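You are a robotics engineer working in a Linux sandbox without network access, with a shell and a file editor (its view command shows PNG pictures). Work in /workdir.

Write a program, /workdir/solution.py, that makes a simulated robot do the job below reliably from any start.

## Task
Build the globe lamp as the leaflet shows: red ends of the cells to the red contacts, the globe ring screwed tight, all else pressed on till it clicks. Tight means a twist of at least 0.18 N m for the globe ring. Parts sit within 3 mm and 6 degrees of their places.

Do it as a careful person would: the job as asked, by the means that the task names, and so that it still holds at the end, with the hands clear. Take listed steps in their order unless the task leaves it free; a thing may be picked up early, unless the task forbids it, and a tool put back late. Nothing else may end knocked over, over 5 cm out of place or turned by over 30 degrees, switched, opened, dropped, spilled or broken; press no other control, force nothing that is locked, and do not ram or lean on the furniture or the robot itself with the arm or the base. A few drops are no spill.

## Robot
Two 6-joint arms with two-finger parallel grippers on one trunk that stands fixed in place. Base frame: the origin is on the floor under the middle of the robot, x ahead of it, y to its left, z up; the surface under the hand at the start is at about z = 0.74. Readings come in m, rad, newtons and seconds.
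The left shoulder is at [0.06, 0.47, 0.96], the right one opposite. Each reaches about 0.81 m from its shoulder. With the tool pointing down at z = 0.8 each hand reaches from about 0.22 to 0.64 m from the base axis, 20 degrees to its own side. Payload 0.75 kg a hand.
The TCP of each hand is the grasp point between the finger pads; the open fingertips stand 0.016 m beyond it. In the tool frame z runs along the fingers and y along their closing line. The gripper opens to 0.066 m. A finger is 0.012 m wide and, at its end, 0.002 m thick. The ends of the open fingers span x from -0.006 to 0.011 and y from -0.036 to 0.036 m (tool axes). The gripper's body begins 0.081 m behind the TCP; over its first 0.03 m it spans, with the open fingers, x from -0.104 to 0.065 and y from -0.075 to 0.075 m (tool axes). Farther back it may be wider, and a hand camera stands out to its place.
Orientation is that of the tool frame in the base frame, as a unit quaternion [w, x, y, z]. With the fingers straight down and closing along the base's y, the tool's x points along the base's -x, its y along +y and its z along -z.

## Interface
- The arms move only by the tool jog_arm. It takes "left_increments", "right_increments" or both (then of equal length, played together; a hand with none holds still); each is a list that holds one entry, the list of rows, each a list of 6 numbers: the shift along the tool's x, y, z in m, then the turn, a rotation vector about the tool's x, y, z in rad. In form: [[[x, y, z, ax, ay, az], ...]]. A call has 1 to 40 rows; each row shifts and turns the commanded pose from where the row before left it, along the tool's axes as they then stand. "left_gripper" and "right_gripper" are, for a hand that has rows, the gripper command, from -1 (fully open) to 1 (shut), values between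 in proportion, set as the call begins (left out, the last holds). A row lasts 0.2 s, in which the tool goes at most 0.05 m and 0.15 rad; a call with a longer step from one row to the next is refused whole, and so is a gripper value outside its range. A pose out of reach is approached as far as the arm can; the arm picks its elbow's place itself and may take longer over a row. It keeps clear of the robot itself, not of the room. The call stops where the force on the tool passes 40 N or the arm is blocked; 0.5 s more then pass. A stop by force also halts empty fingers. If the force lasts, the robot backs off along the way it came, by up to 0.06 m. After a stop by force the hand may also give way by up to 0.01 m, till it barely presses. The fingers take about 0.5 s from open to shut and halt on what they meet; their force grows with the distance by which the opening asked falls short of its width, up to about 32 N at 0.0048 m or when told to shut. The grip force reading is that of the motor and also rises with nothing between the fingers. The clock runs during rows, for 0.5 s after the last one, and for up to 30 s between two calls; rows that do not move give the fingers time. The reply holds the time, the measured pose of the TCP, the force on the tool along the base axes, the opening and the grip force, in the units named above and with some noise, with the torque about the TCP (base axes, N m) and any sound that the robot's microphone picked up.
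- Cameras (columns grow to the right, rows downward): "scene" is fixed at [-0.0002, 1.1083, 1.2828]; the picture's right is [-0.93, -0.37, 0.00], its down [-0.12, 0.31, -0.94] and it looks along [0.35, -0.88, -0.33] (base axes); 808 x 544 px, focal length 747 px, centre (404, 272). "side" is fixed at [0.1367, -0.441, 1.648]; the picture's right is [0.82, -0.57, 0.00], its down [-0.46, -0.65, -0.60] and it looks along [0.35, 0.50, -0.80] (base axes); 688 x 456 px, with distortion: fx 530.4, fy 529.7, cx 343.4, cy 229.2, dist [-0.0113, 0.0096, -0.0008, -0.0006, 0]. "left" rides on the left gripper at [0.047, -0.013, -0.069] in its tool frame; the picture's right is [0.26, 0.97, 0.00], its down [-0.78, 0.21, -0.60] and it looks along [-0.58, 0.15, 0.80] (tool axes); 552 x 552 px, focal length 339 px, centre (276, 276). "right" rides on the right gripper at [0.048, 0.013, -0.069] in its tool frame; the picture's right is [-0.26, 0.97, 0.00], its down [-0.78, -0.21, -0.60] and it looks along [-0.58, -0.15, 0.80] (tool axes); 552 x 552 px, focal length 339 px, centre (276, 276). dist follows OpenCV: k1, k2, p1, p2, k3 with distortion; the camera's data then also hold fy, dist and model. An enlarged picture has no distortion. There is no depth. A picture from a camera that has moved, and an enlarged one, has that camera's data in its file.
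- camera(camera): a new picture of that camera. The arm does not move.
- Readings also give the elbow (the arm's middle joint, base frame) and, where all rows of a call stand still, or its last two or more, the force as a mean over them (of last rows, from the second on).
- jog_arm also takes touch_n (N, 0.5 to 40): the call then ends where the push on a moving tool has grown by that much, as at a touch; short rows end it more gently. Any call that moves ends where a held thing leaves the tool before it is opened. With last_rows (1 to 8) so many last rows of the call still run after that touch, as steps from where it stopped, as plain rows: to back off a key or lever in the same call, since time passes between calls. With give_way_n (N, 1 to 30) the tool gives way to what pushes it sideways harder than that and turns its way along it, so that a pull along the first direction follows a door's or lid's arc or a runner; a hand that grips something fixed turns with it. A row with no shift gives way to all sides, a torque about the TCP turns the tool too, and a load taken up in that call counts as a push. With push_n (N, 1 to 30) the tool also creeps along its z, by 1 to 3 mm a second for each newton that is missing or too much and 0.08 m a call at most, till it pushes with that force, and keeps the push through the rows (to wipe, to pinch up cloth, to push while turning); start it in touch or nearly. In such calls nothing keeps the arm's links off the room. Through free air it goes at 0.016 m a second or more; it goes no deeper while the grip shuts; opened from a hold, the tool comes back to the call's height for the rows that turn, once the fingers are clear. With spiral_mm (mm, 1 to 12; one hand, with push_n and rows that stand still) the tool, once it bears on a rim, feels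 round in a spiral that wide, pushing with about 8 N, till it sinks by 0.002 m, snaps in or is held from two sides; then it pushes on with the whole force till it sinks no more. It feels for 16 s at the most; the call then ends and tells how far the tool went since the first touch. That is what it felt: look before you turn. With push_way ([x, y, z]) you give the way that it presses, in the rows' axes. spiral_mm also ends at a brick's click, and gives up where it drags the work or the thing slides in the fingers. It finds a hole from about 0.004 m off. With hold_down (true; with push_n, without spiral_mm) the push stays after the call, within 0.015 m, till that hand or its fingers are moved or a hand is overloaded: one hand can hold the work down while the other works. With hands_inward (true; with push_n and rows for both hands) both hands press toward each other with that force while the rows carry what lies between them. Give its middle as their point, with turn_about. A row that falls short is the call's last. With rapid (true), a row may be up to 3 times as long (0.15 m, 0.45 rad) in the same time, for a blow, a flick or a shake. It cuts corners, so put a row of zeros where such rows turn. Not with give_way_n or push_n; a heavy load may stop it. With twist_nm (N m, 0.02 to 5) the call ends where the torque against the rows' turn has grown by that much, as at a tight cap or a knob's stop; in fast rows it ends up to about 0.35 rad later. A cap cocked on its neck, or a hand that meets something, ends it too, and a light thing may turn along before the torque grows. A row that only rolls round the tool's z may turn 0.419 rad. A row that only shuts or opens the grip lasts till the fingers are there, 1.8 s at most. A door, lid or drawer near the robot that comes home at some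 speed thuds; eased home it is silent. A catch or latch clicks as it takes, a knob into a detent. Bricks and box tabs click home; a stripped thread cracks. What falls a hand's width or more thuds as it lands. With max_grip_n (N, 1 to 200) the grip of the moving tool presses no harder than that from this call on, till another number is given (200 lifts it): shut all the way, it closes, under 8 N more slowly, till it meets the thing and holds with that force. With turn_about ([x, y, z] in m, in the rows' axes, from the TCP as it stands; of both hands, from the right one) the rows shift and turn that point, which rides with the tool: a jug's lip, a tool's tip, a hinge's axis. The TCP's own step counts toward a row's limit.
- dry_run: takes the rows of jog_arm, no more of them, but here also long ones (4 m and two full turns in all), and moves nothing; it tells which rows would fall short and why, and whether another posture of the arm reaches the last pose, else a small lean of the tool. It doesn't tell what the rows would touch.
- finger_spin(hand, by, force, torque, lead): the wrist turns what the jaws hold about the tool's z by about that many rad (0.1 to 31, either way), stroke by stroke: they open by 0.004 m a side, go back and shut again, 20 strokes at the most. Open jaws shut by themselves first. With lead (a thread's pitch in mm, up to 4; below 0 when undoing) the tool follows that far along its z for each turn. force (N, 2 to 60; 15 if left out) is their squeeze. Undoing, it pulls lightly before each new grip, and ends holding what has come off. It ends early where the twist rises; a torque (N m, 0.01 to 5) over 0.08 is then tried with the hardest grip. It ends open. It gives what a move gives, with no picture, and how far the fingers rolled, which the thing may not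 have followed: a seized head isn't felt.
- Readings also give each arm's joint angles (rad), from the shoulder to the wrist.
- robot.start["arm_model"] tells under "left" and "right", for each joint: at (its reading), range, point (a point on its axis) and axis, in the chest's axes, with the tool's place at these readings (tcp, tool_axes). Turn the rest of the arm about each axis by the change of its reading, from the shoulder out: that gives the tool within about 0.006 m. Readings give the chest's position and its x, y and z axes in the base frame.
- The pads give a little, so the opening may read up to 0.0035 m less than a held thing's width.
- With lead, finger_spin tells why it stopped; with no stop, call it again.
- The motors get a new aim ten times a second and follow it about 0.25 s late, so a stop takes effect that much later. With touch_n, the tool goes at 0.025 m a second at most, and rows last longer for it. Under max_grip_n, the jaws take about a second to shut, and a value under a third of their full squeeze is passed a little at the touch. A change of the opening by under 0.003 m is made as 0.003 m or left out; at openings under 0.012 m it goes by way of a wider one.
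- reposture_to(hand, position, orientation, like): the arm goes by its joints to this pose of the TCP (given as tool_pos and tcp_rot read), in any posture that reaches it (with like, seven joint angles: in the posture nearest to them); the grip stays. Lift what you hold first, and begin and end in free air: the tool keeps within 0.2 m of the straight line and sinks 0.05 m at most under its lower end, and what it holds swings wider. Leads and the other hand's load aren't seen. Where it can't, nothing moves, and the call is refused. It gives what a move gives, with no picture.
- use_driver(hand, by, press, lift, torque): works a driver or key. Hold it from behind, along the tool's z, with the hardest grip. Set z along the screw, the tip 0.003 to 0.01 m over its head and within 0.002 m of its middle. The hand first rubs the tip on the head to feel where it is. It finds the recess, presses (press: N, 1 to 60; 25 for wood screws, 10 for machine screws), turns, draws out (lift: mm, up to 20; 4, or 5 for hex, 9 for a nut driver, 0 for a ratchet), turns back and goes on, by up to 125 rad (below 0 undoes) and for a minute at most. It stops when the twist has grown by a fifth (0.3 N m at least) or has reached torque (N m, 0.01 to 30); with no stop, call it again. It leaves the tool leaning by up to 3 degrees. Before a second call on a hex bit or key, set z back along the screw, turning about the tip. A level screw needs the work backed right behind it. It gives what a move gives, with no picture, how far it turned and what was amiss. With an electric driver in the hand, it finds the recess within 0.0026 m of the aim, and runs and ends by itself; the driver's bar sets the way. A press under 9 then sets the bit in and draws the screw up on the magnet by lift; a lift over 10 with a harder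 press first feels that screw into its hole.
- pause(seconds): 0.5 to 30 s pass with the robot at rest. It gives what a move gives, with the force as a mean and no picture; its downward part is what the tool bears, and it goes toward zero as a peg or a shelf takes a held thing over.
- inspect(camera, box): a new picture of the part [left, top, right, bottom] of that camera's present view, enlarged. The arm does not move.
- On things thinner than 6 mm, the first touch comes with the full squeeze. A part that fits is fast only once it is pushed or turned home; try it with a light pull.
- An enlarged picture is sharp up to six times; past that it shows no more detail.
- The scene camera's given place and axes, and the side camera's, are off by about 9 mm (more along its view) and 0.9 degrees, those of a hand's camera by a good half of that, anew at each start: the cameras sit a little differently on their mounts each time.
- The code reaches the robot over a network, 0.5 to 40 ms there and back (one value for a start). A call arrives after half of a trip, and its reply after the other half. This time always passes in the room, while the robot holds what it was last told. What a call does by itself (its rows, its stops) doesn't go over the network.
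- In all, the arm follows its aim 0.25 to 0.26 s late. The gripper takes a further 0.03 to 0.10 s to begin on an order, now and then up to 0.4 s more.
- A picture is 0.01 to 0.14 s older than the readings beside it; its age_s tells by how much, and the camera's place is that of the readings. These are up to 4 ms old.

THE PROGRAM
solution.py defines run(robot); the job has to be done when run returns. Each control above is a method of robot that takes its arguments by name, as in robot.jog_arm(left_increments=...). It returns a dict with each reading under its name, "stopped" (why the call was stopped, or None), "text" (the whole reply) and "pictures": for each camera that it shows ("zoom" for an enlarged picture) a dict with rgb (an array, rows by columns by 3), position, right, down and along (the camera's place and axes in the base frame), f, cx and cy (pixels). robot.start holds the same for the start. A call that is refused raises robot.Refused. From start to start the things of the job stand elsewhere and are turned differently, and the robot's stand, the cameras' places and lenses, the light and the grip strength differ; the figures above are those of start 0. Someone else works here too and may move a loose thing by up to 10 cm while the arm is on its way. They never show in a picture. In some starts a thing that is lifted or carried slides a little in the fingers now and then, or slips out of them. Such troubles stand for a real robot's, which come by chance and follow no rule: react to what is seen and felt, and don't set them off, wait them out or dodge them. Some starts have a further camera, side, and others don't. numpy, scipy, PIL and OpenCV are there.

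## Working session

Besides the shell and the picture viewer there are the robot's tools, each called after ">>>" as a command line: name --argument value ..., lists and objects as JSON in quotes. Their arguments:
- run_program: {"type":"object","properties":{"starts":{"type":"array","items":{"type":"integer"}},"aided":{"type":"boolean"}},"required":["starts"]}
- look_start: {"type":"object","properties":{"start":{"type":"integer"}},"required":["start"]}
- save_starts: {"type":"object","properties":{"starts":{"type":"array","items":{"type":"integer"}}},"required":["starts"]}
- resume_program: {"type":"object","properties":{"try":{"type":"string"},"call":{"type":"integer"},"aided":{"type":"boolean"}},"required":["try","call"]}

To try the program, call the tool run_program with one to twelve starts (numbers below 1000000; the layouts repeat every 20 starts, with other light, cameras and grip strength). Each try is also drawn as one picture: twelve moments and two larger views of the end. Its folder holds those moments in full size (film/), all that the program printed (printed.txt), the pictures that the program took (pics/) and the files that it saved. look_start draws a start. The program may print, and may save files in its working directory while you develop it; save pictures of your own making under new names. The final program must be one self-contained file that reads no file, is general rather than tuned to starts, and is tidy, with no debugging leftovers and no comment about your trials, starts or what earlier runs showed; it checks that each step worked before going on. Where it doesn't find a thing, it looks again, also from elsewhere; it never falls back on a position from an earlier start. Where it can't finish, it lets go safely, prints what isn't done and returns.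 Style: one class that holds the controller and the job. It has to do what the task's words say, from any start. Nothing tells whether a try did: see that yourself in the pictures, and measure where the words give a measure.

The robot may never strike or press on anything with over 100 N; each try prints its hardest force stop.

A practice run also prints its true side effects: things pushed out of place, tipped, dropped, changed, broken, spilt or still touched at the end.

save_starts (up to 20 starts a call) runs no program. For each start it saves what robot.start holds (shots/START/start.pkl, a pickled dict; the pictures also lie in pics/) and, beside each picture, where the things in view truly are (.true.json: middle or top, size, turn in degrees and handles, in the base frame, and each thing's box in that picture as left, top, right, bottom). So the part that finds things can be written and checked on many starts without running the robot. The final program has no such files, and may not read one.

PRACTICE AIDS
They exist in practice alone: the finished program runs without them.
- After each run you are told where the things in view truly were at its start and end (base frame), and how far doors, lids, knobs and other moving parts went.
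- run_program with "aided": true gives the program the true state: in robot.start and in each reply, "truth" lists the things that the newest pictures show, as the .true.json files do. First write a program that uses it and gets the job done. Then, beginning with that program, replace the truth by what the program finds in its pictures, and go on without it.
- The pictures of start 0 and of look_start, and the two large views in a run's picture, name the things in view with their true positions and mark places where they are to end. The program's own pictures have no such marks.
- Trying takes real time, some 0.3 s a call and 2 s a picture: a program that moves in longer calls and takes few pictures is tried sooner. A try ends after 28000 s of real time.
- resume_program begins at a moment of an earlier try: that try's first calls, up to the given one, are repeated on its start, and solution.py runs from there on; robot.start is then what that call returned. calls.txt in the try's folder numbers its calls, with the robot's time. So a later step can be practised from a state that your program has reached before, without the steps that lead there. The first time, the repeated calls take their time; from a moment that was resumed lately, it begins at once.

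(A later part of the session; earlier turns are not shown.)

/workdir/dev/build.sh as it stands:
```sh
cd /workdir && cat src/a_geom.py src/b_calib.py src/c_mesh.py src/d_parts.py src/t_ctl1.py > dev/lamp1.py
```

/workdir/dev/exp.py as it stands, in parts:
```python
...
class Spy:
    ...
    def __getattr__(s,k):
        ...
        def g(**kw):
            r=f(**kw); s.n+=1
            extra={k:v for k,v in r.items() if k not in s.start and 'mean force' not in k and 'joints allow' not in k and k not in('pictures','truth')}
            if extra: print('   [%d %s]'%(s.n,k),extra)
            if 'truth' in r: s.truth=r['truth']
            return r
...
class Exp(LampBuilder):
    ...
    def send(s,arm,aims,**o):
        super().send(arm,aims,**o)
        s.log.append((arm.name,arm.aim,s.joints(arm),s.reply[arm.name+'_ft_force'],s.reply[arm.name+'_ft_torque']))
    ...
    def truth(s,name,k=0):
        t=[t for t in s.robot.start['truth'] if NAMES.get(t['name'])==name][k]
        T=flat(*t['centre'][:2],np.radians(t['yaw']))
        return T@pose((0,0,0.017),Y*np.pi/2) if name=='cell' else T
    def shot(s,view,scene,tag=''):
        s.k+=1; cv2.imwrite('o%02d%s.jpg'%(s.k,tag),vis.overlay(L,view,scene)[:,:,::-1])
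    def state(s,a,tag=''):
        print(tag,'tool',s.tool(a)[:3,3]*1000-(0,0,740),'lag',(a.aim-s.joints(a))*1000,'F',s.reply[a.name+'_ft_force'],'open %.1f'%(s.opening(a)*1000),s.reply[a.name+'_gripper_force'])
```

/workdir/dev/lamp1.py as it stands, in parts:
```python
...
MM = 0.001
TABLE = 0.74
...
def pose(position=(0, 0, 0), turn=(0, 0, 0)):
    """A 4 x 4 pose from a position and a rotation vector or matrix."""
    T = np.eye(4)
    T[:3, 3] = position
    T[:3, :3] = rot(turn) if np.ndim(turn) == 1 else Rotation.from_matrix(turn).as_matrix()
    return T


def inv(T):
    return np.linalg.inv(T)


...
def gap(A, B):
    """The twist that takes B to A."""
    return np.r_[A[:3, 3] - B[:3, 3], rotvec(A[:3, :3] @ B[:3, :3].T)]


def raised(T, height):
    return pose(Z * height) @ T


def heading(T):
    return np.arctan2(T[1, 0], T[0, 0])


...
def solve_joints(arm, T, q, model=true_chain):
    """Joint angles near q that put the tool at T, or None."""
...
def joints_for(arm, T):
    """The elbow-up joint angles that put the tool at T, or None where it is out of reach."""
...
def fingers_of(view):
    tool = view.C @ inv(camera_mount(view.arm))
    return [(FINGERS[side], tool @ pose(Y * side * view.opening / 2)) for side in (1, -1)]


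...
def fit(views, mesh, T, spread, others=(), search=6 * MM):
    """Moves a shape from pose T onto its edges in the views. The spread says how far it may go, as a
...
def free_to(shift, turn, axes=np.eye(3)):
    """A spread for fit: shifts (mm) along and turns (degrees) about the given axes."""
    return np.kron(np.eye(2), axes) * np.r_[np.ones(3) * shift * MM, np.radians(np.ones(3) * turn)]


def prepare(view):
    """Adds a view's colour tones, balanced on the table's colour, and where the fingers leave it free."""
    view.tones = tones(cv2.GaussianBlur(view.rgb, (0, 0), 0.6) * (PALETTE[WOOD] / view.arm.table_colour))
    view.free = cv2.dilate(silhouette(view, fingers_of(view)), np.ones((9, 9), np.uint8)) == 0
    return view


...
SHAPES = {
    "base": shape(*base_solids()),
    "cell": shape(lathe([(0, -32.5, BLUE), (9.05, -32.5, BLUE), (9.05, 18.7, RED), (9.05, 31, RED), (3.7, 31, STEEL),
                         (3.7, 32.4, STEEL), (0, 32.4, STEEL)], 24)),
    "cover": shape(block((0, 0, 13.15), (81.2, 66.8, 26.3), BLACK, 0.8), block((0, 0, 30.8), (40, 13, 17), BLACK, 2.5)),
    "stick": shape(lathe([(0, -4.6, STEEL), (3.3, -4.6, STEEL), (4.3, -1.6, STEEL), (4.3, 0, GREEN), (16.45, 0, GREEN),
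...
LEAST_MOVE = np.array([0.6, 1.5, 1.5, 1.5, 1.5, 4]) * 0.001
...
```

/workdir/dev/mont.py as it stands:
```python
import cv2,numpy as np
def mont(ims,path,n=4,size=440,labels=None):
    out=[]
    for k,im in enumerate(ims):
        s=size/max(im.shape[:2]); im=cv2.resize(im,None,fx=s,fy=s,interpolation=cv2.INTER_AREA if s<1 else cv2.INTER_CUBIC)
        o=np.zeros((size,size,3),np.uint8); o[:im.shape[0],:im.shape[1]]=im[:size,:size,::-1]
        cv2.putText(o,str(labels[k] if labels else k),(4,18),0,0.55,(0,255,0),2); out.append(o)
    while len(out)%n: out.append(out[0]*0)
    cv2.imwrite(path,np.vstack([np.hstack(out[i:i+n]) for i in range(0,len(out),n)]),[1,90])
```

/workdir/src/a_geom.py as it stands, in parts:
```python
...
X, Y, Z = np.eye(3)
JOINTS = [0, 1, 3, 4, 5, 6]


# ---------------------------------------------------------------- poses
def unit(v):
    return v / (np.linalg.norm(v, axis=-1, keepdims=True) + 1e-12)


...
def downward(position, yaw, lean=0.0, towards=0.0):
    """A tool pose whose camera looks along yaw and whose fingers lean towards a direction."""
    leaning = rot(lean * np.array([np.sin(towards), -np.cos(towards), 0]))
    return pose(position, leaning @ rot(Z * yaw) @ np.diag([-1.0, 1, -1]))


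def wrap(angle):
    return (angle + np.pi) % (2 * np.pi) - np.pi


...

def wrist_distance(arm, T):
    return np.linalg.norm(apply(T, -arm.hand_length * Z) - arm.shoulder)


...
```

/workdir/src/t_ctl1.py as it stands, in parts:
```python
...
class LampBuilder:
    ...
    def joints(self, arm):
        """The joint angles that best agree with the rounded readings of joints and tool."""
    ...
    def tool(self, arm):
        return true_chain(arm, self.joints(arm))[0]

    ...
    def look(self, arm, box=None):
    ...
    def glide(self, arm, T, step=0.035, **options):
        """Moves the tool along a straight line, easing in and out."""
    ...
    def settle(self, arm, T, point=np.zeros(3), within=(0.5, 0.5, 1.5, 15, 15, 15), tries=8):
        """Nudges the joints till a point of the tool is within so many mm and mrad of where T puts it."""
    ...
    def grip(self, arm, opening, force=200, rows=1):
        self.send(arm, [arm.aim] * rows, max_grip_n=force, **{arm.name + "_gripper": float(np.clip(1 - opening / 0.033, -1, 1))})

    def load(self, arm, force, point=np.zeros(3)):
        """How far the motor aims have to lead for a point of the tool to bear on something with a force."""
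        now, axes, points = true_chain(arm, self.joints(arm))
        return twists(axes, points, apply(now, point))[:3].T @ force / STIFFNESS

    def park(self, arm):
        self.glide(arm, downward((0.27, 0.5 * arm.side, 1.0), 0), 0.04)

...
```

View /workdir/dev/a.png

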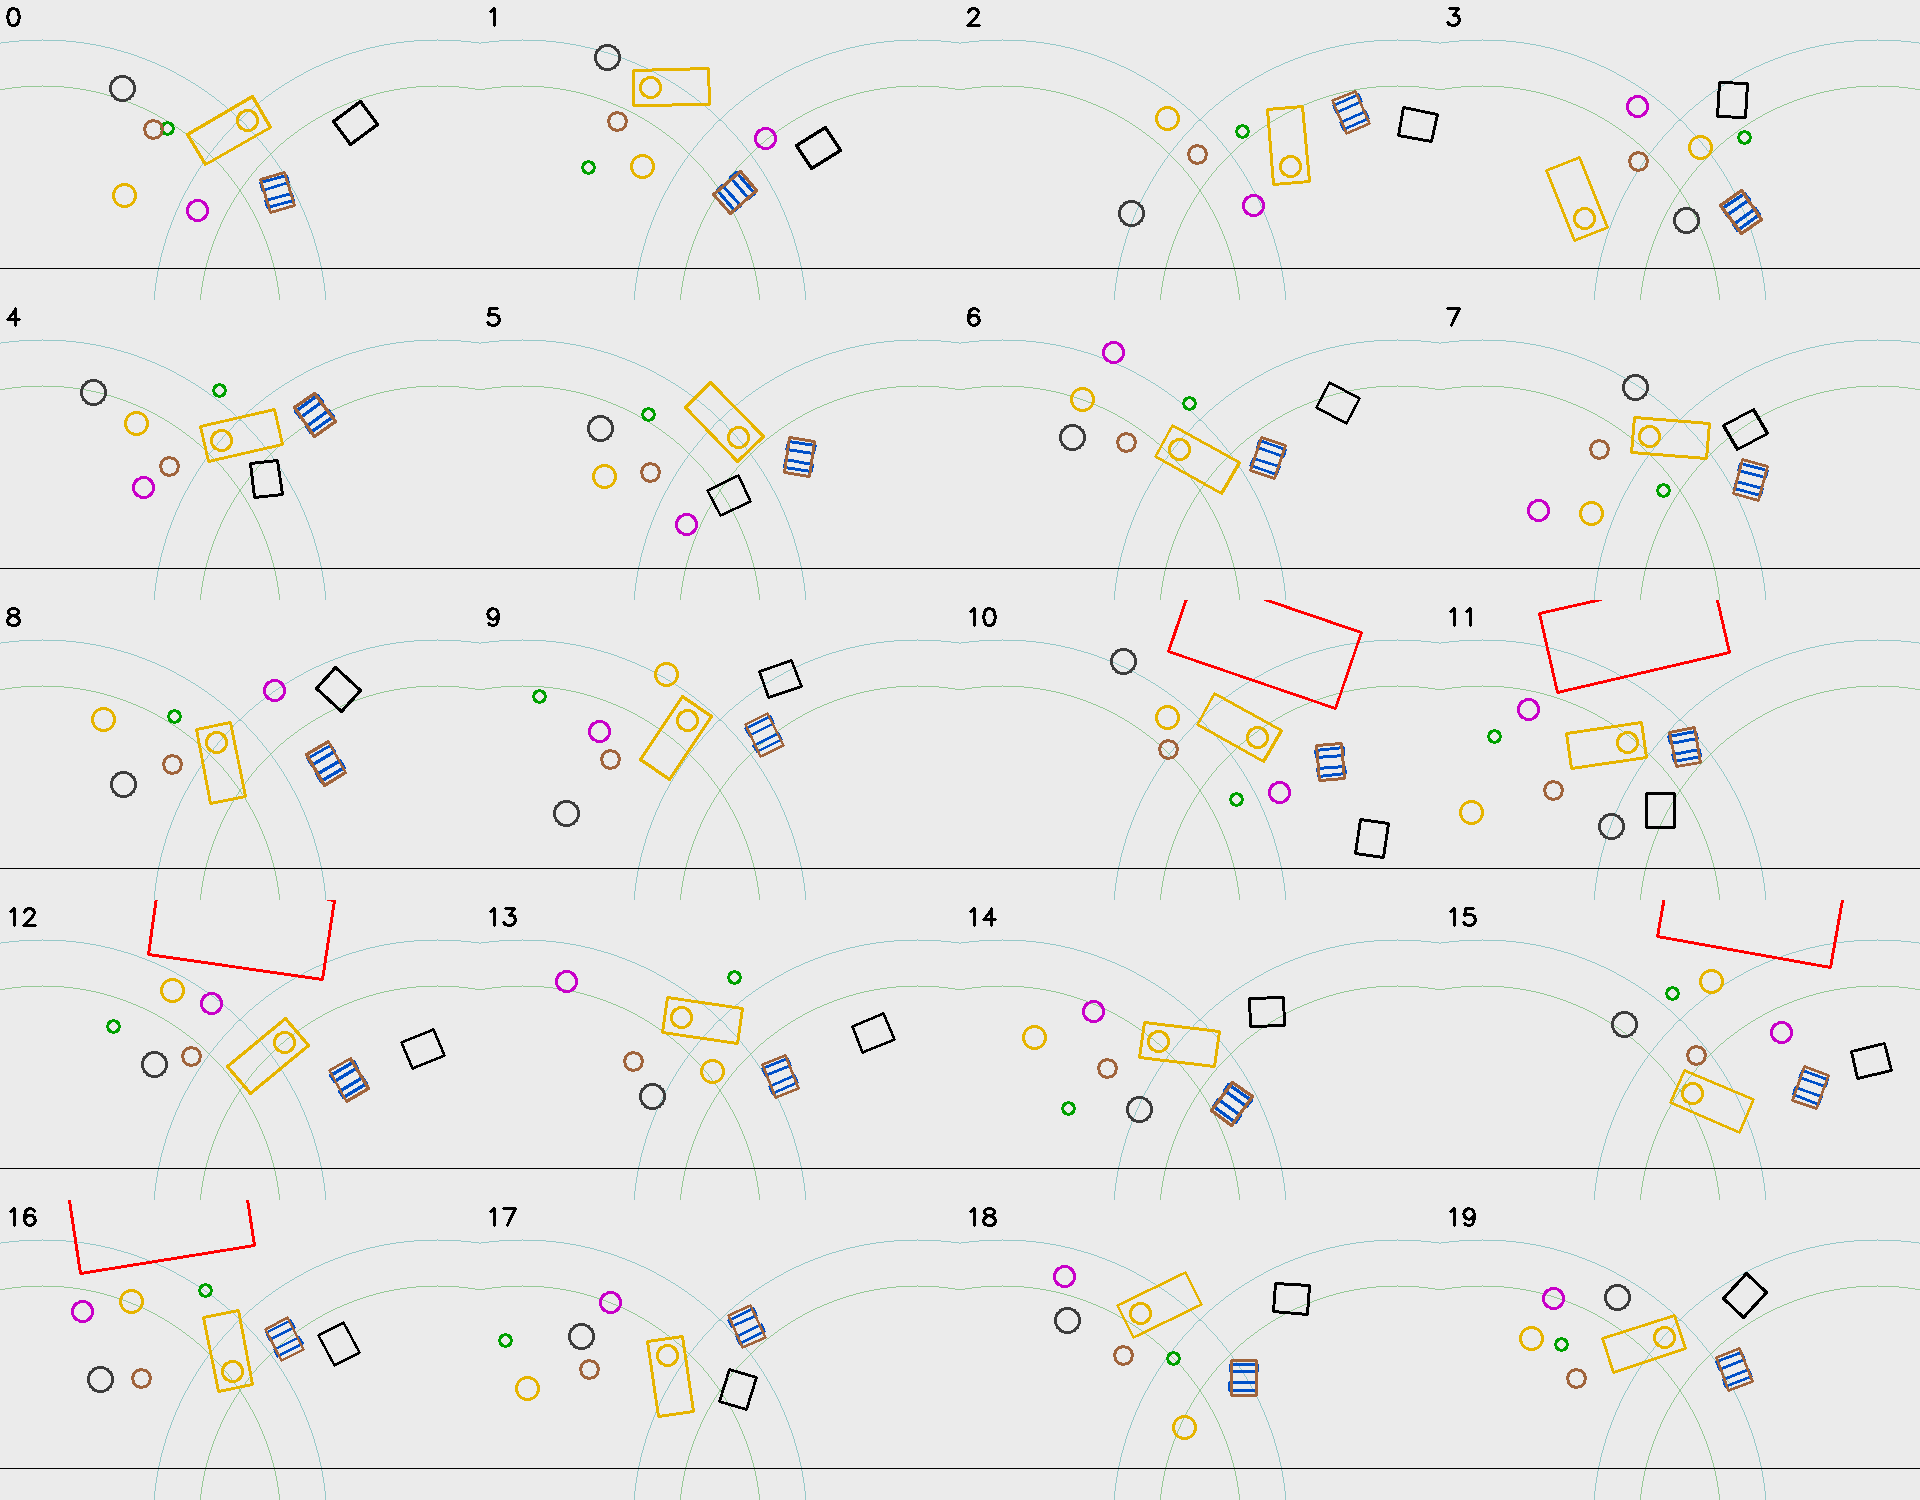

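```bash
cd /workdir && cat >> dev/exp.py <<'E'
    def see(s,a,box=None): return prepare(s.look(a,box))
    def best(s,a,Ts):
        c=[(abs(q[5]),k) for k,T in enumerate(Ts) for q in [joints_for(a,T)] if q is not None]
        return min(c)[1]
    def over(s,a,T,h=0.16):
        now=s.tool(a); top=max(TABLE+h,T[2,3])
        if now[2,3]<top-0.005: s.glide(a,raised(now,top-now[2,3]),0.025)
        s.glide(a,raised(T,top-T[2,3])); 
        if top>T[2,3]+0.002: s.glide(a,T,0.025)
    def press(s,a,T,forces,point=np.zeros(3),tag='press'):
        q=s.joints(a); goal=solve_joints(a,T,q); base=goal+np.where(np.abs(goal-q)>LEAST_MOVE,np.where(goal>q,a.lags[1],a.lags[0]),a.aim-q)
        for F in forces:
            aim=base+s.load(a,-Z*F,point); s.send(a,np.linspace(a.aim,aim,4)[1:]); s.state(a,f'{tag} {F} miss {gap(s.tool(a)@pose(point),T@pose(point))*1000}')
            if 'sound' in s.reply['text'] or 'click' in s.reply['text']: print([l for l in s.reply['text'].split('\n') if 'sound' in l or 'click' in l]); break
    def relax(s,a):
        s.send(a,np.linspace(a.aim,s.joints(a)+a.lags.mean(0),3)[1:])
DOWN=np.diag([-1.0,1,-1,1])
def above(z,yaw=0): return pose((0,0,z*MM),Z*yaw)@DOWN@pose((-3.6*MM,0,0))
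E
cat > solution.py <<'E'
import sys; sys.path.insert(0,'/workdir/dev')
from exp import *
def run(robot):
    b=Exp(robot,15); l,a=b.arms; b.park(l)
    B=b.truth('base'); FLAT=free_to([6,6,0.3],[0.1,0.1,4])
    for k in (0,1):
        C=b.truth('cell',k); Gs=[pose(turn=-Y*np.pi/2)@above(11,y) for y in (0,np.pi)]
        seat=lambda: B@pose((38*MM,(17,-17)[k]*MM,35.3*MM),Y*np.pi/2)
        G=Gs[b.best(a,[seat()@G for G in Gs])]
        b.grip(a,0.034)
        b.over(a,raised(C@G,0.05),0.10); v=b.see(a); C,q=fit([v],SHAPES['cell'],C,free_to([6,6,1],[1,1,4])); print('cell',q,C[:3,3]*1000); b.shot(v,[(SHAPES['cell'],C)])
        b.glide(a,raised(C@G,0.015),0.02); v=b.see(a); C,q=fit([v],SHAPES['cell'],C,free_to([2,2,1],[1,1,2]),search=2*MM); print('cell',q,C[:3,3]*1000); b.shot(v,[(SHAPES['cell'],C)])
        b.glide(a,C@G,0.008); print(b.settle(a,C@G,within=(1,1,1.5,20,20,20)))
        b.grip(a,0); b.state(a,'shut')
        b.glide(a,raised(b.tool(a),0.05),0.02); b.state(a,'lifted')
        b.over(a,raised(seat()@G,0.03),0.10); 
        def measure(G,B,s):
            v=b.see(a); tool=b.tool(a); 
            C,q=fit([v],SHAPES['cell'],tool@inv(G),free_to([2,0.3,2],[0.5,4,1],tool[:3,:3]),fingers_of(v),search=3*MM); G=inv(C)@tool
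            B,p=fit([v],SHAPES['base'],B,FLAT,fingers_of(v)+[(SHAPES['cell'],C)],search=s); print('held',q,inv(G)[:3,3]*1000,inv(G)[:3,2],'base',p,B[:3,3]*1000,np.degrees(heading(B)))
            b.shot(v,[(SHAPES['cell'],C),(SHAPES['base'],B)]+fingers_of(v)); return G,B
        G,B=measure(G,B,6*MM)
        b.glide(a,raised(seat()@G,0.017),0.008); G,B=measure(G,B,2*MM)
        print(b.settle(a,raised(seat()@G,0.016),inv(G)[:3,3]))
        b.glide(a,raised(seat()@G,0.008),0.003); b.state(a,f'near {gap(b.tool(a),seat()@G)*1000}')
        b.press(a,seat()@G,(0,4,8,12,16,20,25,30))
        G,B=measure(G,B,2*MM)
        b.relax(a); b.grip(a,0.025); b.state(a,'open'); b.glide(a,raised(b.tool(a),0.04),0.015)
        v=b.see(a); B,p=fit([v],SHAPES['base'],B,FLAT,[(SHAPES['cell'],seat())],search=2*MM); C,q=fit([v],SHAPES['cell'],seat(),free_to(2,3),[(SHAPES['base'],B)],search=2*MM); print('after',q,(inv(B)@C)[:3,3]*1000,(inv(B)@C)[:3,2]); b.shot(v,[(SHAPES['cell'],C),(SHAPES['base'],B)])
    b.park(a)
E
```

```text
(no output)
```

>>> run_program --starts '[15]' --aided true

```text
start 15: the program ran to its end; ended at 236 s after 129 calls; force stops 0; side effects: none; picture: runs/009_start15/film.png
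truly, at the start (base frame, m): lamp base middle [0.354, -0.076, 0.761], turned -113.0 degrees; lamp globe middle [0.519, -0.241, 0.78], turned 125.0 degrees; lamp cell middle [0.367, -0.303, 0.757], turned -110.0 degrees; lamp cell middle [0.408, -0.318, 0.757], turned -110.0 degrees; cell cover middle [0.45, -0.455, 0.759], turned 104.0 degrees; light stick middle [0.611, 0.017, 0.753], turned -34.0 degrees; globe ring middle [0.538, 0.133, 0.749], turned 157.0 degrees; lamp hat middle [0.64, -0.074, 0.756], turned -96.0 degrees; wooden ring middle [0.462, -0.039, 0.745], turned -101.0 degrees; cell rest middle [0.386, -0.31, 0.746], turned -110.0 degrees; lamp leaflet middle [0.805, -0.169, 0.873], turned -100.0 degrees
truly, at the end (base frame, m): lamp base middle [0.355, -0.075, 0.761], turned -112.0 degrees; lamp globe middle [0.519, -0.241, 0.78], turned 125.0 degrees; lamp cell middle [0.357, -0.117, 0.776], turned -112.0 degrees; lamp cell middle [0.325, -0.104, 0.776], turned -112.0 degrees; cell cover middle [0.45, -0.455, 0.759], turned 104.0 degrees; light stick middle [0.611, 0.017, 0.753], turned -34.0 degrees; globe ring middle [0.538, 0.133, 0.749], turned 157.0 degrees; lamp hat middle [0.64, -0.074, 0.756], turned -96.0 degrees; cell rest middle [0.386, -0.31, 0.746], turned -110.0 degrees
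0.8679245283018868 [39.6 17.1 39.1] [ 1. -0.  0.]
   [96 camera] {'taken': ''}
cell 0.8666666666666667 [ 404.8 -319.   756.7]
   [98 camera] {'taken': ''}
cell 0.8594104308390023 [ 404.9 -319.1  756.1]
(4, array([ 0.3,  0.4,  0.6, -2.6,  1.9, -1.8]))
shut tool [ 405.8 -316.3   26.5] lag [-0.2  9.5  2.4  6.4  7.  -2.1] F [-0.3, 0.4, 3.4] open 16.8 33.3
lifted tool [ 405.3 -316.4   78.2] lag [  1.7 -22.6 -14.9   2.2  12.3   1.9] F [-1.0, -0.6, -10.0] open 16.8 32.8
   [109 camera] {'taken': ''}
held 0.8909090909090909 [ 2.6 -0.  10.9] [1. 0. 0.] base 0.6231155778894473 [352.6 -75.3 739.3] -112.71314489863119
   [111 camera] {'taken': ''}
held 0.8955223880597015 [ 3.7 -0.1  9.2] [ 1.  0. -0.] base 0.5508021390374331 [353.  -75.4 739.2] -112.75625001002585
(3, array([ 0. , -0.1, -0. , -7.1,  4. ,  0.6]))
near [-0.4 -1.5  8.6  4.4  2.  -1.2] tool [ 323.7 -102.1   52.5] lag [  1.9  15.8 -16.3  14.5   5.3  -7.3] F [-5.5, -7.7, 8.1] open 16.8 33.6
   [116 jog_arm] {'heard': 'snap'}
press 0 miss [-0.1 -0.7  2.3 -0.9 -1.5 -2.1] tool [ 324.  -101.4   46.2] lag [  6.   16.3 -10.7   8.6  -4.8  -0.7] F [-3.2, -4.1, 10.8] open 16.8 33.1
press 4 miss [-0.  -0.6  1.7 -3.6 -6.3 -0.2] tool [ 324.  -101.3   45.6] lag [ 3.6 21.9 -6.6 15.2 -2.4 -5.8] F [-9.3, -11.2, 13.1] open 16.8 32.8
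press 8 miss [-0.1 -0.5  1.7 -3.4 -6.4 -0.2] tool [ 324.  -101.2   45.6] lag [ 3.6 28.7 -2.4 15.3 -1.9 -5.8] F [-5.8, -8.5, 16.5] open 16.8 33.6
press 12 miss [ 0.1 -0.6  1.7 -3.5 -6.4 -0.4] tool [ 324.2 -101.3   45.5] lag [ 4.  35.4  1.8 15.2 -1.4 -5.7] F [-2.8, -3.1, 20.6] open 16.8 32.9
press 16 miss [-0.1 -0.6  0.9 -3.5 -7.8 -1.7] tool [ 324.  -101.3   44.7] lag [ 3.2 41.2  4.5 16.5  2.2 -8.8] F [1.6, 2.1, 22.1] open 16.8 33.4
press 20 miss [-0.1 -0.6  0.4 -3.3 -7.9 -1.7] tool [ 323.9 -101.3   44.3] lag [ 3.2 47.4  7.9 16.7  4.4 -8.8] F [-0.7, 0.0, 22.0] open 16.8 32.1
press 25 miss [-0.4 -0.8 -2.5 -4.9 -6.9 -1.4] tool [ 323.7 -101.5   41.4] lag [ 3.  49.6 12.8 16.7  9.7 -8.9] F [3.7, 6.5, 22.6] open 17.0 32.7
press 30 miss [-0.6 -1.2 -3.9 -8.  -6.8 -1.4] tool [ 323.5 -101.9   40. ] lag [  2.5  54.9  18.   18.8  10.2 -10.9] F [-0.2, -0.6, 26.5] open 16.5 32.8
   [124 camera] {'taken': ''}
held 0.8494208494208494 [3.  0.1 3.9] [ 1.  0. -0.] base 0.5174418604651163 [352.8 -75.3 739.6] -112.595543015957
open tool [ 324.1 -102.2   40.5] lag [  1.7 -10.4  -1.8  19.8   2.5  -8.6] F [4.8, 7.1, -1.0] open 25.3 0.1
   [128 camera] {'taken': ''}
after 0.8575268817204301 [ 39.5 -17.1  39.1] [1. 0. 0.]
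```

```bash
cd /workdir/dev && head -32 ../runs/009_start15/printed.txt | cut -c1-190 | grep -v taken; sed -i "s/k not in('pictures','truth')/k not in('pictures','truth','taken')/" exp.py; cat > om.py <<'E'
import sys,glob,cv2
from mont import mont
fs=sorted(glob.glob(f'/workdir/runs/{sys.argv[1]}*/o*.jpg'))
if len(sys.argv)>4: fs=[fs[int(i)] for i in sys.argv[4].split(',')]
mont([cv2.imread(f)[:,:,::-1] for f in fs],'a.jpg',int(sys.argv[2]),int(sys.argv[3]),[f.split('/')[-1] for f in fs])
E
python3 om.py 009 3 552 1,2,3,4,5,11
```

```text
miss 0.00040413001941535967
cell 0.895774647887324 [ 363.3 -303.8  756.6]
cell 0.806146572104019 [ 363.3 -303.6  756.1]
(2, array([-0.3,  0.5,  1.2,  1.3, -1.3, -0.2]))
shut tool [ 364.6 -300.7   25.9] lag [ 7.1 11.1  5.4 10.3 -0.3 -3.9] F [-1.0, -1.4, 4.1] open 16.8 32.9
lifted tool [ 365.6 -300.1   77.8] lag [  3.7 -22.6  -4.6   5.6  -0.3  -2.7] F [-1.0, 0.0, -9.6] open 16.8 33.1
```

View /workdir/dev/a.jpg

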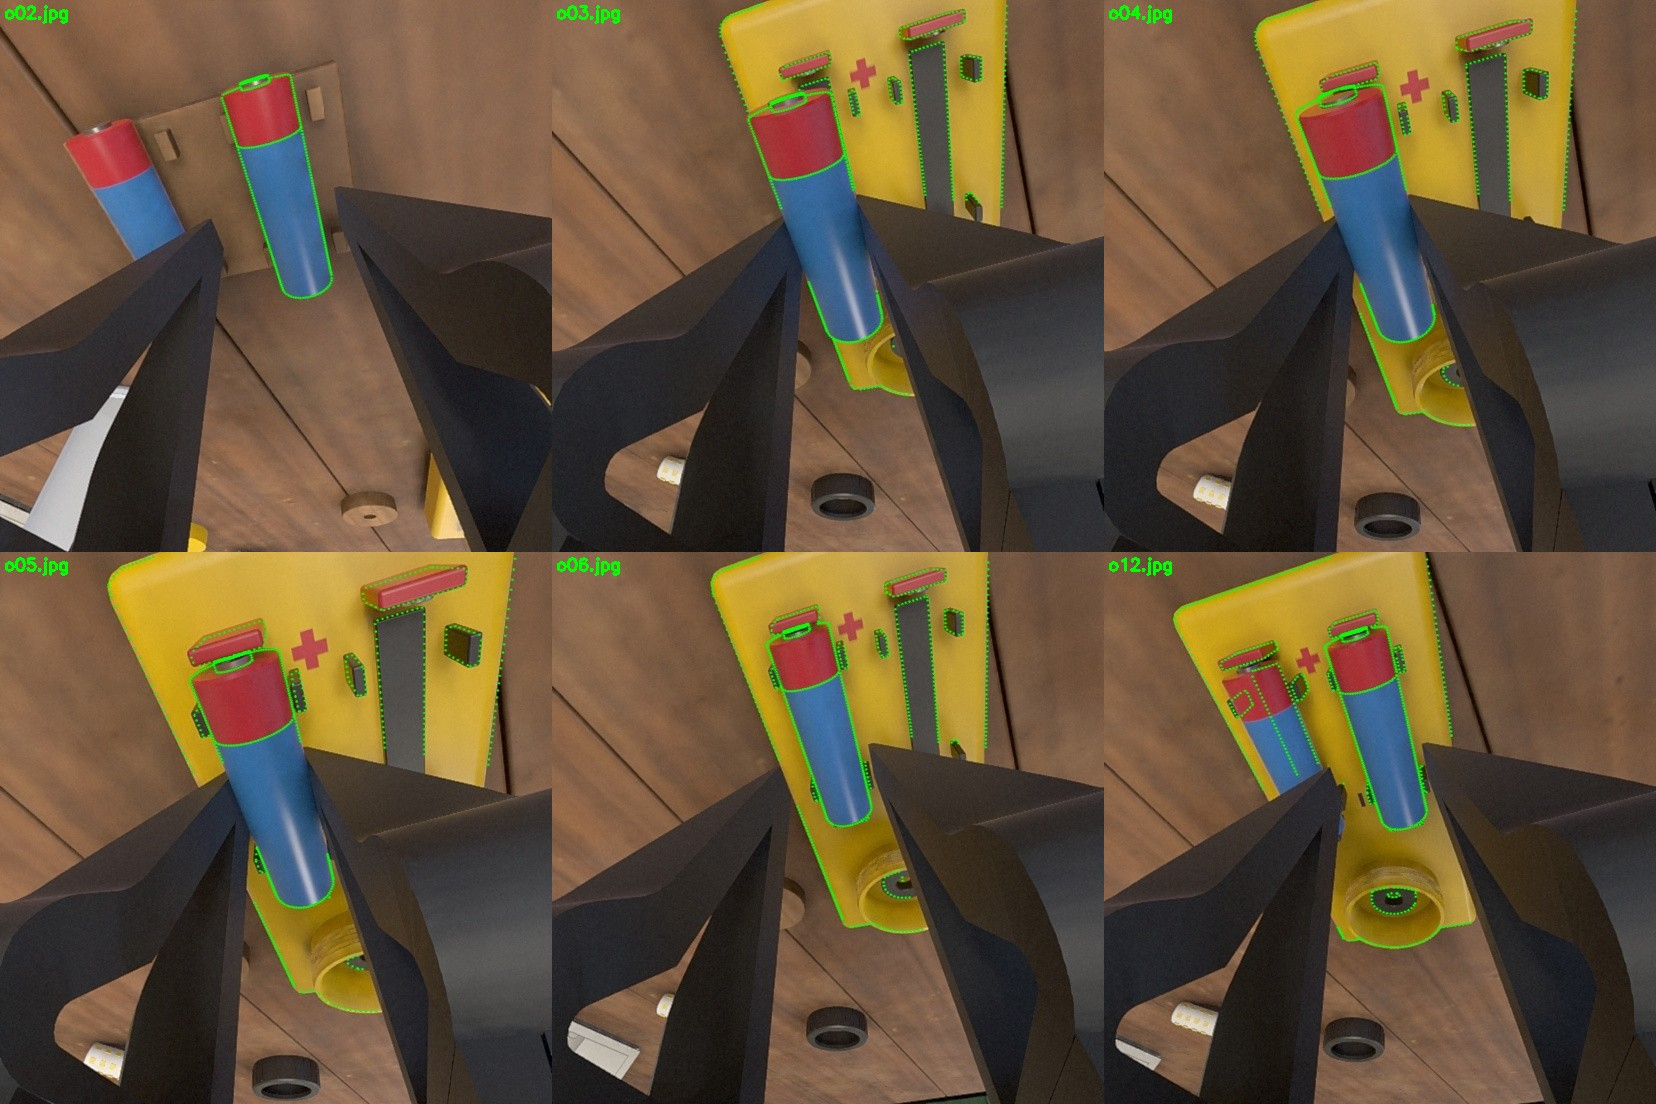

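```bash
cd /workdir/dev && grep -v taken ../runs/009_start15/printed.txt | sed -n 7,24p | cut -c1-190; python3 -c "
import cv2,numpy as np
a=cv2.imread('../runs/009_start15/o12.jpg')[40:320,90:370];b=cv2.imread('../runs/009_start15/o05.jpg')[0:280,90:370]
cv2.imwrite('a.jpg',cv2.resize(np.hstack([a,b]),None,fx=3,fy=3,interpolation=cv2.INTER_CUBIC))"; ls ../runs/009_start15/pics | tail -4
```

```text
held 0.8079710144927537 [ 2.6 -0.  10.1] [1. 0. 0.] base 0.8315217391304348 [351.9 -75.9 739.9] -112.5658570351469
held 0.7635658914728682 [4.6 0.1 7.5] [ 1.  0. -0.] base 0.8160919540229885 [351.8 -76.2 739.9] -112.5431091864458
(7, array([-0. ,  0.5,  0.8, -4.8, -2.1, -0.4]))
near [ 0.7 -0.8  9.1 -3.1 -5.   2.9] tool [ 355.4 -114.6   52. ] lag [ 6.3 12.1 -0.2 13.6 -4.9 -1.3] F [-2.6, -4.0, 7.0] open 16.8 32.4
press 0 miss [ 0.2 -0.5  3.8 -2.6 -0.6 -0.7] tool [ 354.9 -114.3   46.7] lag [  6.3  16.7   1.1  23.3 -14.5  -3.9] F [-6.5, -11.0, 10.6] open 16.8 33.3
   [80 jog_arm] {'heard': 'snap'}
press 4 miss [ 0.5 -0.3  2.   1.6 -2.5 -2.5] tool [ 355.2 -114.1   44.9] lag [ 7.1 21.3  2.1 21.2 -4.  -3.9] F [-0.9, -2.6, 14.8] open 16.8 33.1
press 8 miss [ 0.5 -0.2  1.5  3.6 -3.3 -3.1] tool [ 355.2 -114.    44.4] lag [ 7.3 28.2  4.3 19.7  0.9 -3.7] F [2.1, -0.2, 17.7] open 16.8 32.9
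press 12 miss [ 0.4 -0.2  1.5  3.5 -3.2 -3.1] tool [ 355.1 -114.    44.4] lag [ 7.3 35.2  8.5 19.1  1.7 -3.7] F [0.8, -1.3, 18.2] open 16.8 33.2
press 16 miss [ 0.3 -0.3  1.2  3.2 -2.7 -5.2] tool [ 355.  -114.1   44.1] lag [ 7.3 41.6 12.6 18.4  2.6 -5.9] F [5.7, 3.8, 22.4] open 16.8 33.5
press 20 miss [ 0.1 -0.5  0.2  2.8 -3.2 -9.3] tool [ 354.8 -114.2   43.1] lag [  6.9  47.2  15.3  18.8   6.3 -10.9] F [0.2, -3.0, 22.5] open 16.8 32.9
press 25 miss [-0.3 -1.1 -2.6 -0.2 -2.6 -6.1] tool [ 354.4 -114.9   40.3] lag [ 6.7 50.6 18.8 20.2 11.5 -9.1] F [7.2, 6.5, 21.7] open 16.8 32.4
press 30 miss [-0.2 -1.1 -2.7 -0.4 -2.8 -9.2] tool [ 354.5 -114.9   40.2] lag [  6.7  59.1  23.9  20.6  12.  -12.6] F [9.7, 8.9, 28.9] open 16.7 33.1
held 0.8064516129032258 [ 2.8 -0.2  4. ] [ 1. -0. -0.] base 0.7288135593220338 [352.5 -75.2 739.7] -112.54142643371335
open tool [ 354.9 -115.2   40.5] lag [  2.4 -11.7  -0.8  17.    0.4  -5.5] F [0.7, 0.9, -1.6] open 24.5 0.1
after 0.8679245283018868 [39.6 17.1 39.1] [ 1. -0.  0.]
cell 0.8666666666666667 [ 404.8 -319.   756.7]
cell 0.8594104308390023 [ 404.9 -319.1  756.1]
149_right.json
149_right.png
153_right.json
153_right.png
```

View /workdir/dev/a.jpg

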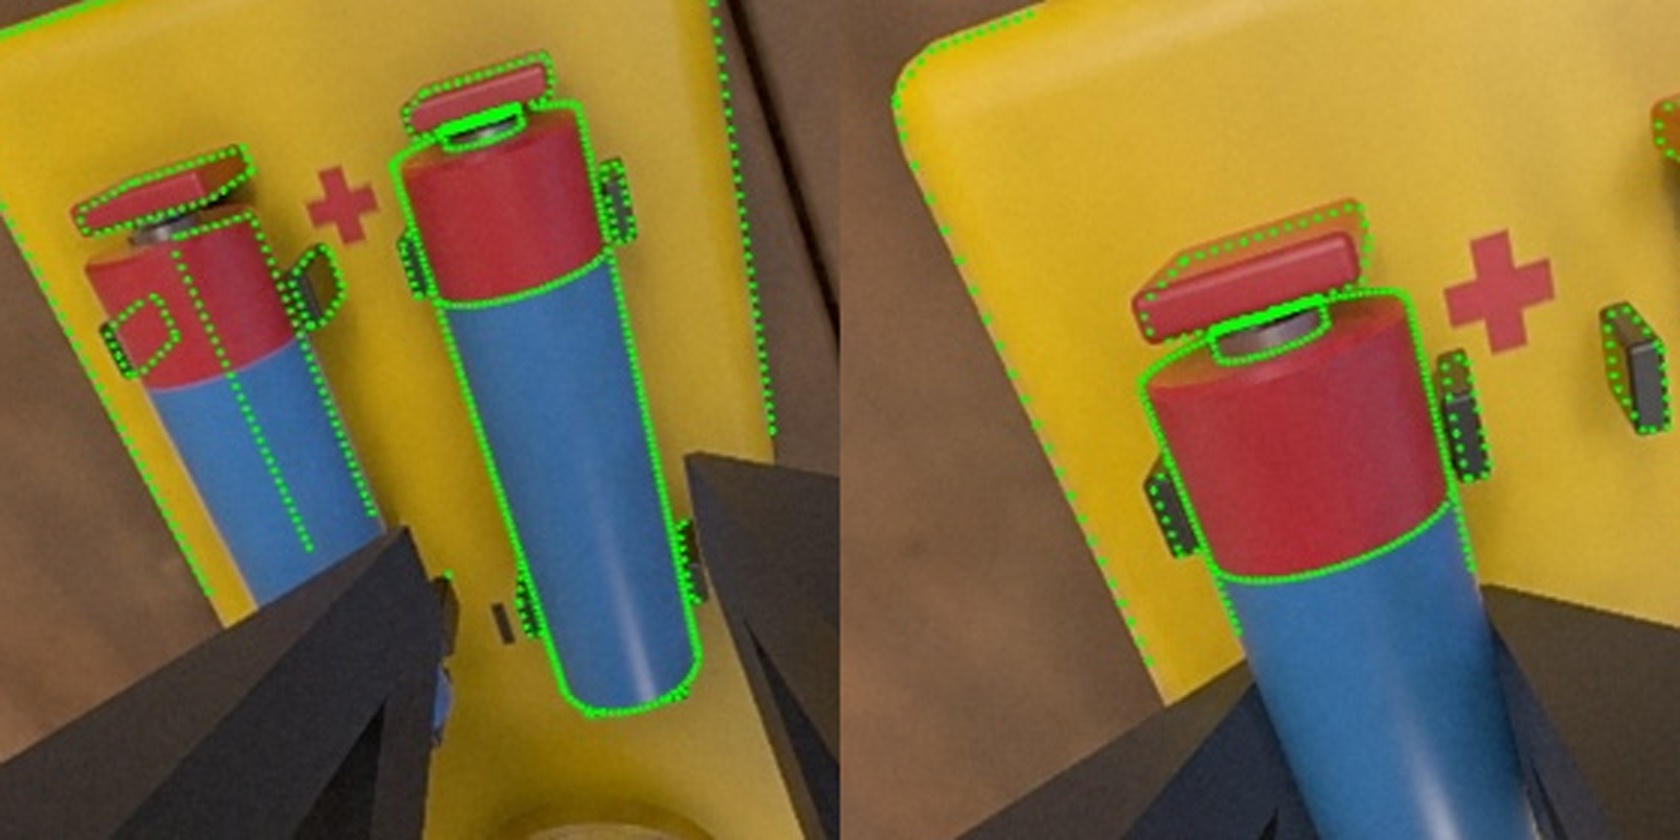

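```bash
cd /workdir && python3 - <<'E'
s=open('src/a_geom.py').read()
i=s.index('def wrist_distance')
s=s[:i]+'''def postures(arm, tools):
    """The elbow-up joint angles for a stack of tool poses, and each wrist's distance from the shoulder."""
    along = tools[..., :3, 2]
    wrist = tools[..., :3, 3] - arm.hand_length * along - arm.shoulder
    reach, out = np.linalg.norm(wrist, axis=-1), unit(wrist * (1, 1, 0))
    half_bend = np.arccos(np.minimum(reach / ARM_LENGTH, 1))
    slope = np.arccos(wrist[..., 2] / reach) + half_bend
    forearm = np.sin(slope)[..., None] * out + np.cos(slope)[..., None] * Z
    hinge = unit(np.cross(forearm, along))
    q = np.stack([-arm.side * np.arctan2(out[..., 1], out[..., 0]), slope - 2 * half_bend - ELBOW_OFFSET,
                  2 * half_bend + ELBOW_OFFSET, arm.side * angle_about(-forearm, np.cross(Z, out), hinge),
                  angle_about(hinge, forearm, along), arm.side * angle_about(-along, hinge, tools[..., :3, 1])], -1)
    return q - arm.errors[5:11], reach


def within_limits(arm, q, reach, spare):
    """Whether postures keep some room (1 for plans, 0 for moves) to the joints' limits and to full stretch."""
    low, high = np.maximum(arm.range[:, 0], (-2, -2, 0, -1.7, 0.15, -4)), np.minimum(arm.range[:, 1], (2, 2, 4, 1.7, 4, 4))
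    room = 0.05 + 0.17 * spare
    return ((q > low + room) & (q < high - room)).all(-1) & (reach > 0.17 + 0.03 * spare) & (reach < 0.602 - 0.02 * spare)


def joints_for(arm, T):
    """The joint angles that put the tool at T, or None where it is out of reach."""
    q, reach = postures(arm, T)
    return solve_joints(arm, T, q) if within_limits(arm, q, reach, 0) else None
'''
s=s.replace("JOINTS = [0, 1, 3, 4, 5, 6]\n","JOINTS = [0, 1, 3, 4, 5, 6]\nARM_LENGTH, ELBOW_OFFSET = 0.606, 0.196\n")
s=s.replace('''def wrap(angle):''','''def angle_about(axis, a, b):
    return np.arctan2((np.cross(a, b) * axis).sum(-1), (a * b).sum(-1))


def wrap(angle):''')
open('src/a_geom.py','w').write(s)
E
sh dev/build.sh; cd dev; cat > t4.py <<'E'
from exp import *
np.set_printoptions(precision=3)
st=pickle.load(open('../shots/15/start.pkl','rb'))
b=Exp(SimpleNamespace(start=st,Refused=None),15)
rng=np.random.default_rng(0)
for a in b.arms:
    print(a.errors[5:11])
    for i in range(6):
        T=downward((rng.uniform(.3,.55),a.side*rng.uniform(0,.4),0.8),rng.uniform(-3,3),rng.uniform(0,.8),rng.uniform(-3,3))
        q,r=postures(a,T); j=joints_for(a,T); print(q,r,None if j is None else j-q)
E
python3 t4.py
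```

```text
[ 0.005  0.004 -0.007 -0.008  0.011 -0.008]
[ 0.734  0.836  1.124  0.001  1.184 -2.004] 0.5427874236688937 [-0.001  0.008 -0.006 -0.    -0.002 -0.002]
[ 0.458  1.273  0.328 -0.023  1.966  1.843] 0.604804338038104 None
[ 0.815  1.309  0.203 -0.013  1.637  2.971] 0.6501512794346841 None
[0.4   0.123 2.439 0.05  0.331 0.625] 0.2649741072254358 [-0.002  0.022 -0.003  0.005 -0.018 -0.008]
[ 1.226  0.783  1.325 -0.499  1.259  2.474] 0.5130084983583244 [-0.001  0.007 -0.002 -0.001 -0.005  0.   ]
[ 0.508  0.306  2.264 -0.907  0.696 -2.122] 0.31172613375760794 [-0.001  0.018 -0.003 -0.015 -0.01   0.017]
[-0.002  0.001 -0.002 -0.003  0.025  0.002]
[ 0.776  0.565  1.781 -0.83   0.419 -2.621] 0.4258693680267219 [ 0.001  0.008  0.003 -0.017 -0.008  0.02 ]
[ 1.029  0.65   1.706 -0.768  1.165 -0.864] 0.4416753557806841 [ 0.002  0.008  0.001 -0.002 -0.007  0.007]
[ 0.833  0.728  1.361 -0.308  1.025  0.419] 0.5063706526101811 [ 0.001  0.005  0.002  0.    -0.006  0.002]
[ 0.666  1.126  0.562  0.069  1.414 -0.085] 0.5960037849935891 [ 0.001 -0.002  0.006  0.001 -0.004 -0.001]
[ 0.726  0.998  0.812 -0.045  1.314 -1.526] 0.5776809865793358 [ 0.001  0.     0.004  0.    -0.005  0.   ]
[ 0.78   0.526  1.727  0.07   1.04  -1.04 ] 0.43736076806937935 [ 0.001  0.008  0.001  0.001 -0.009 -0.001]
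```

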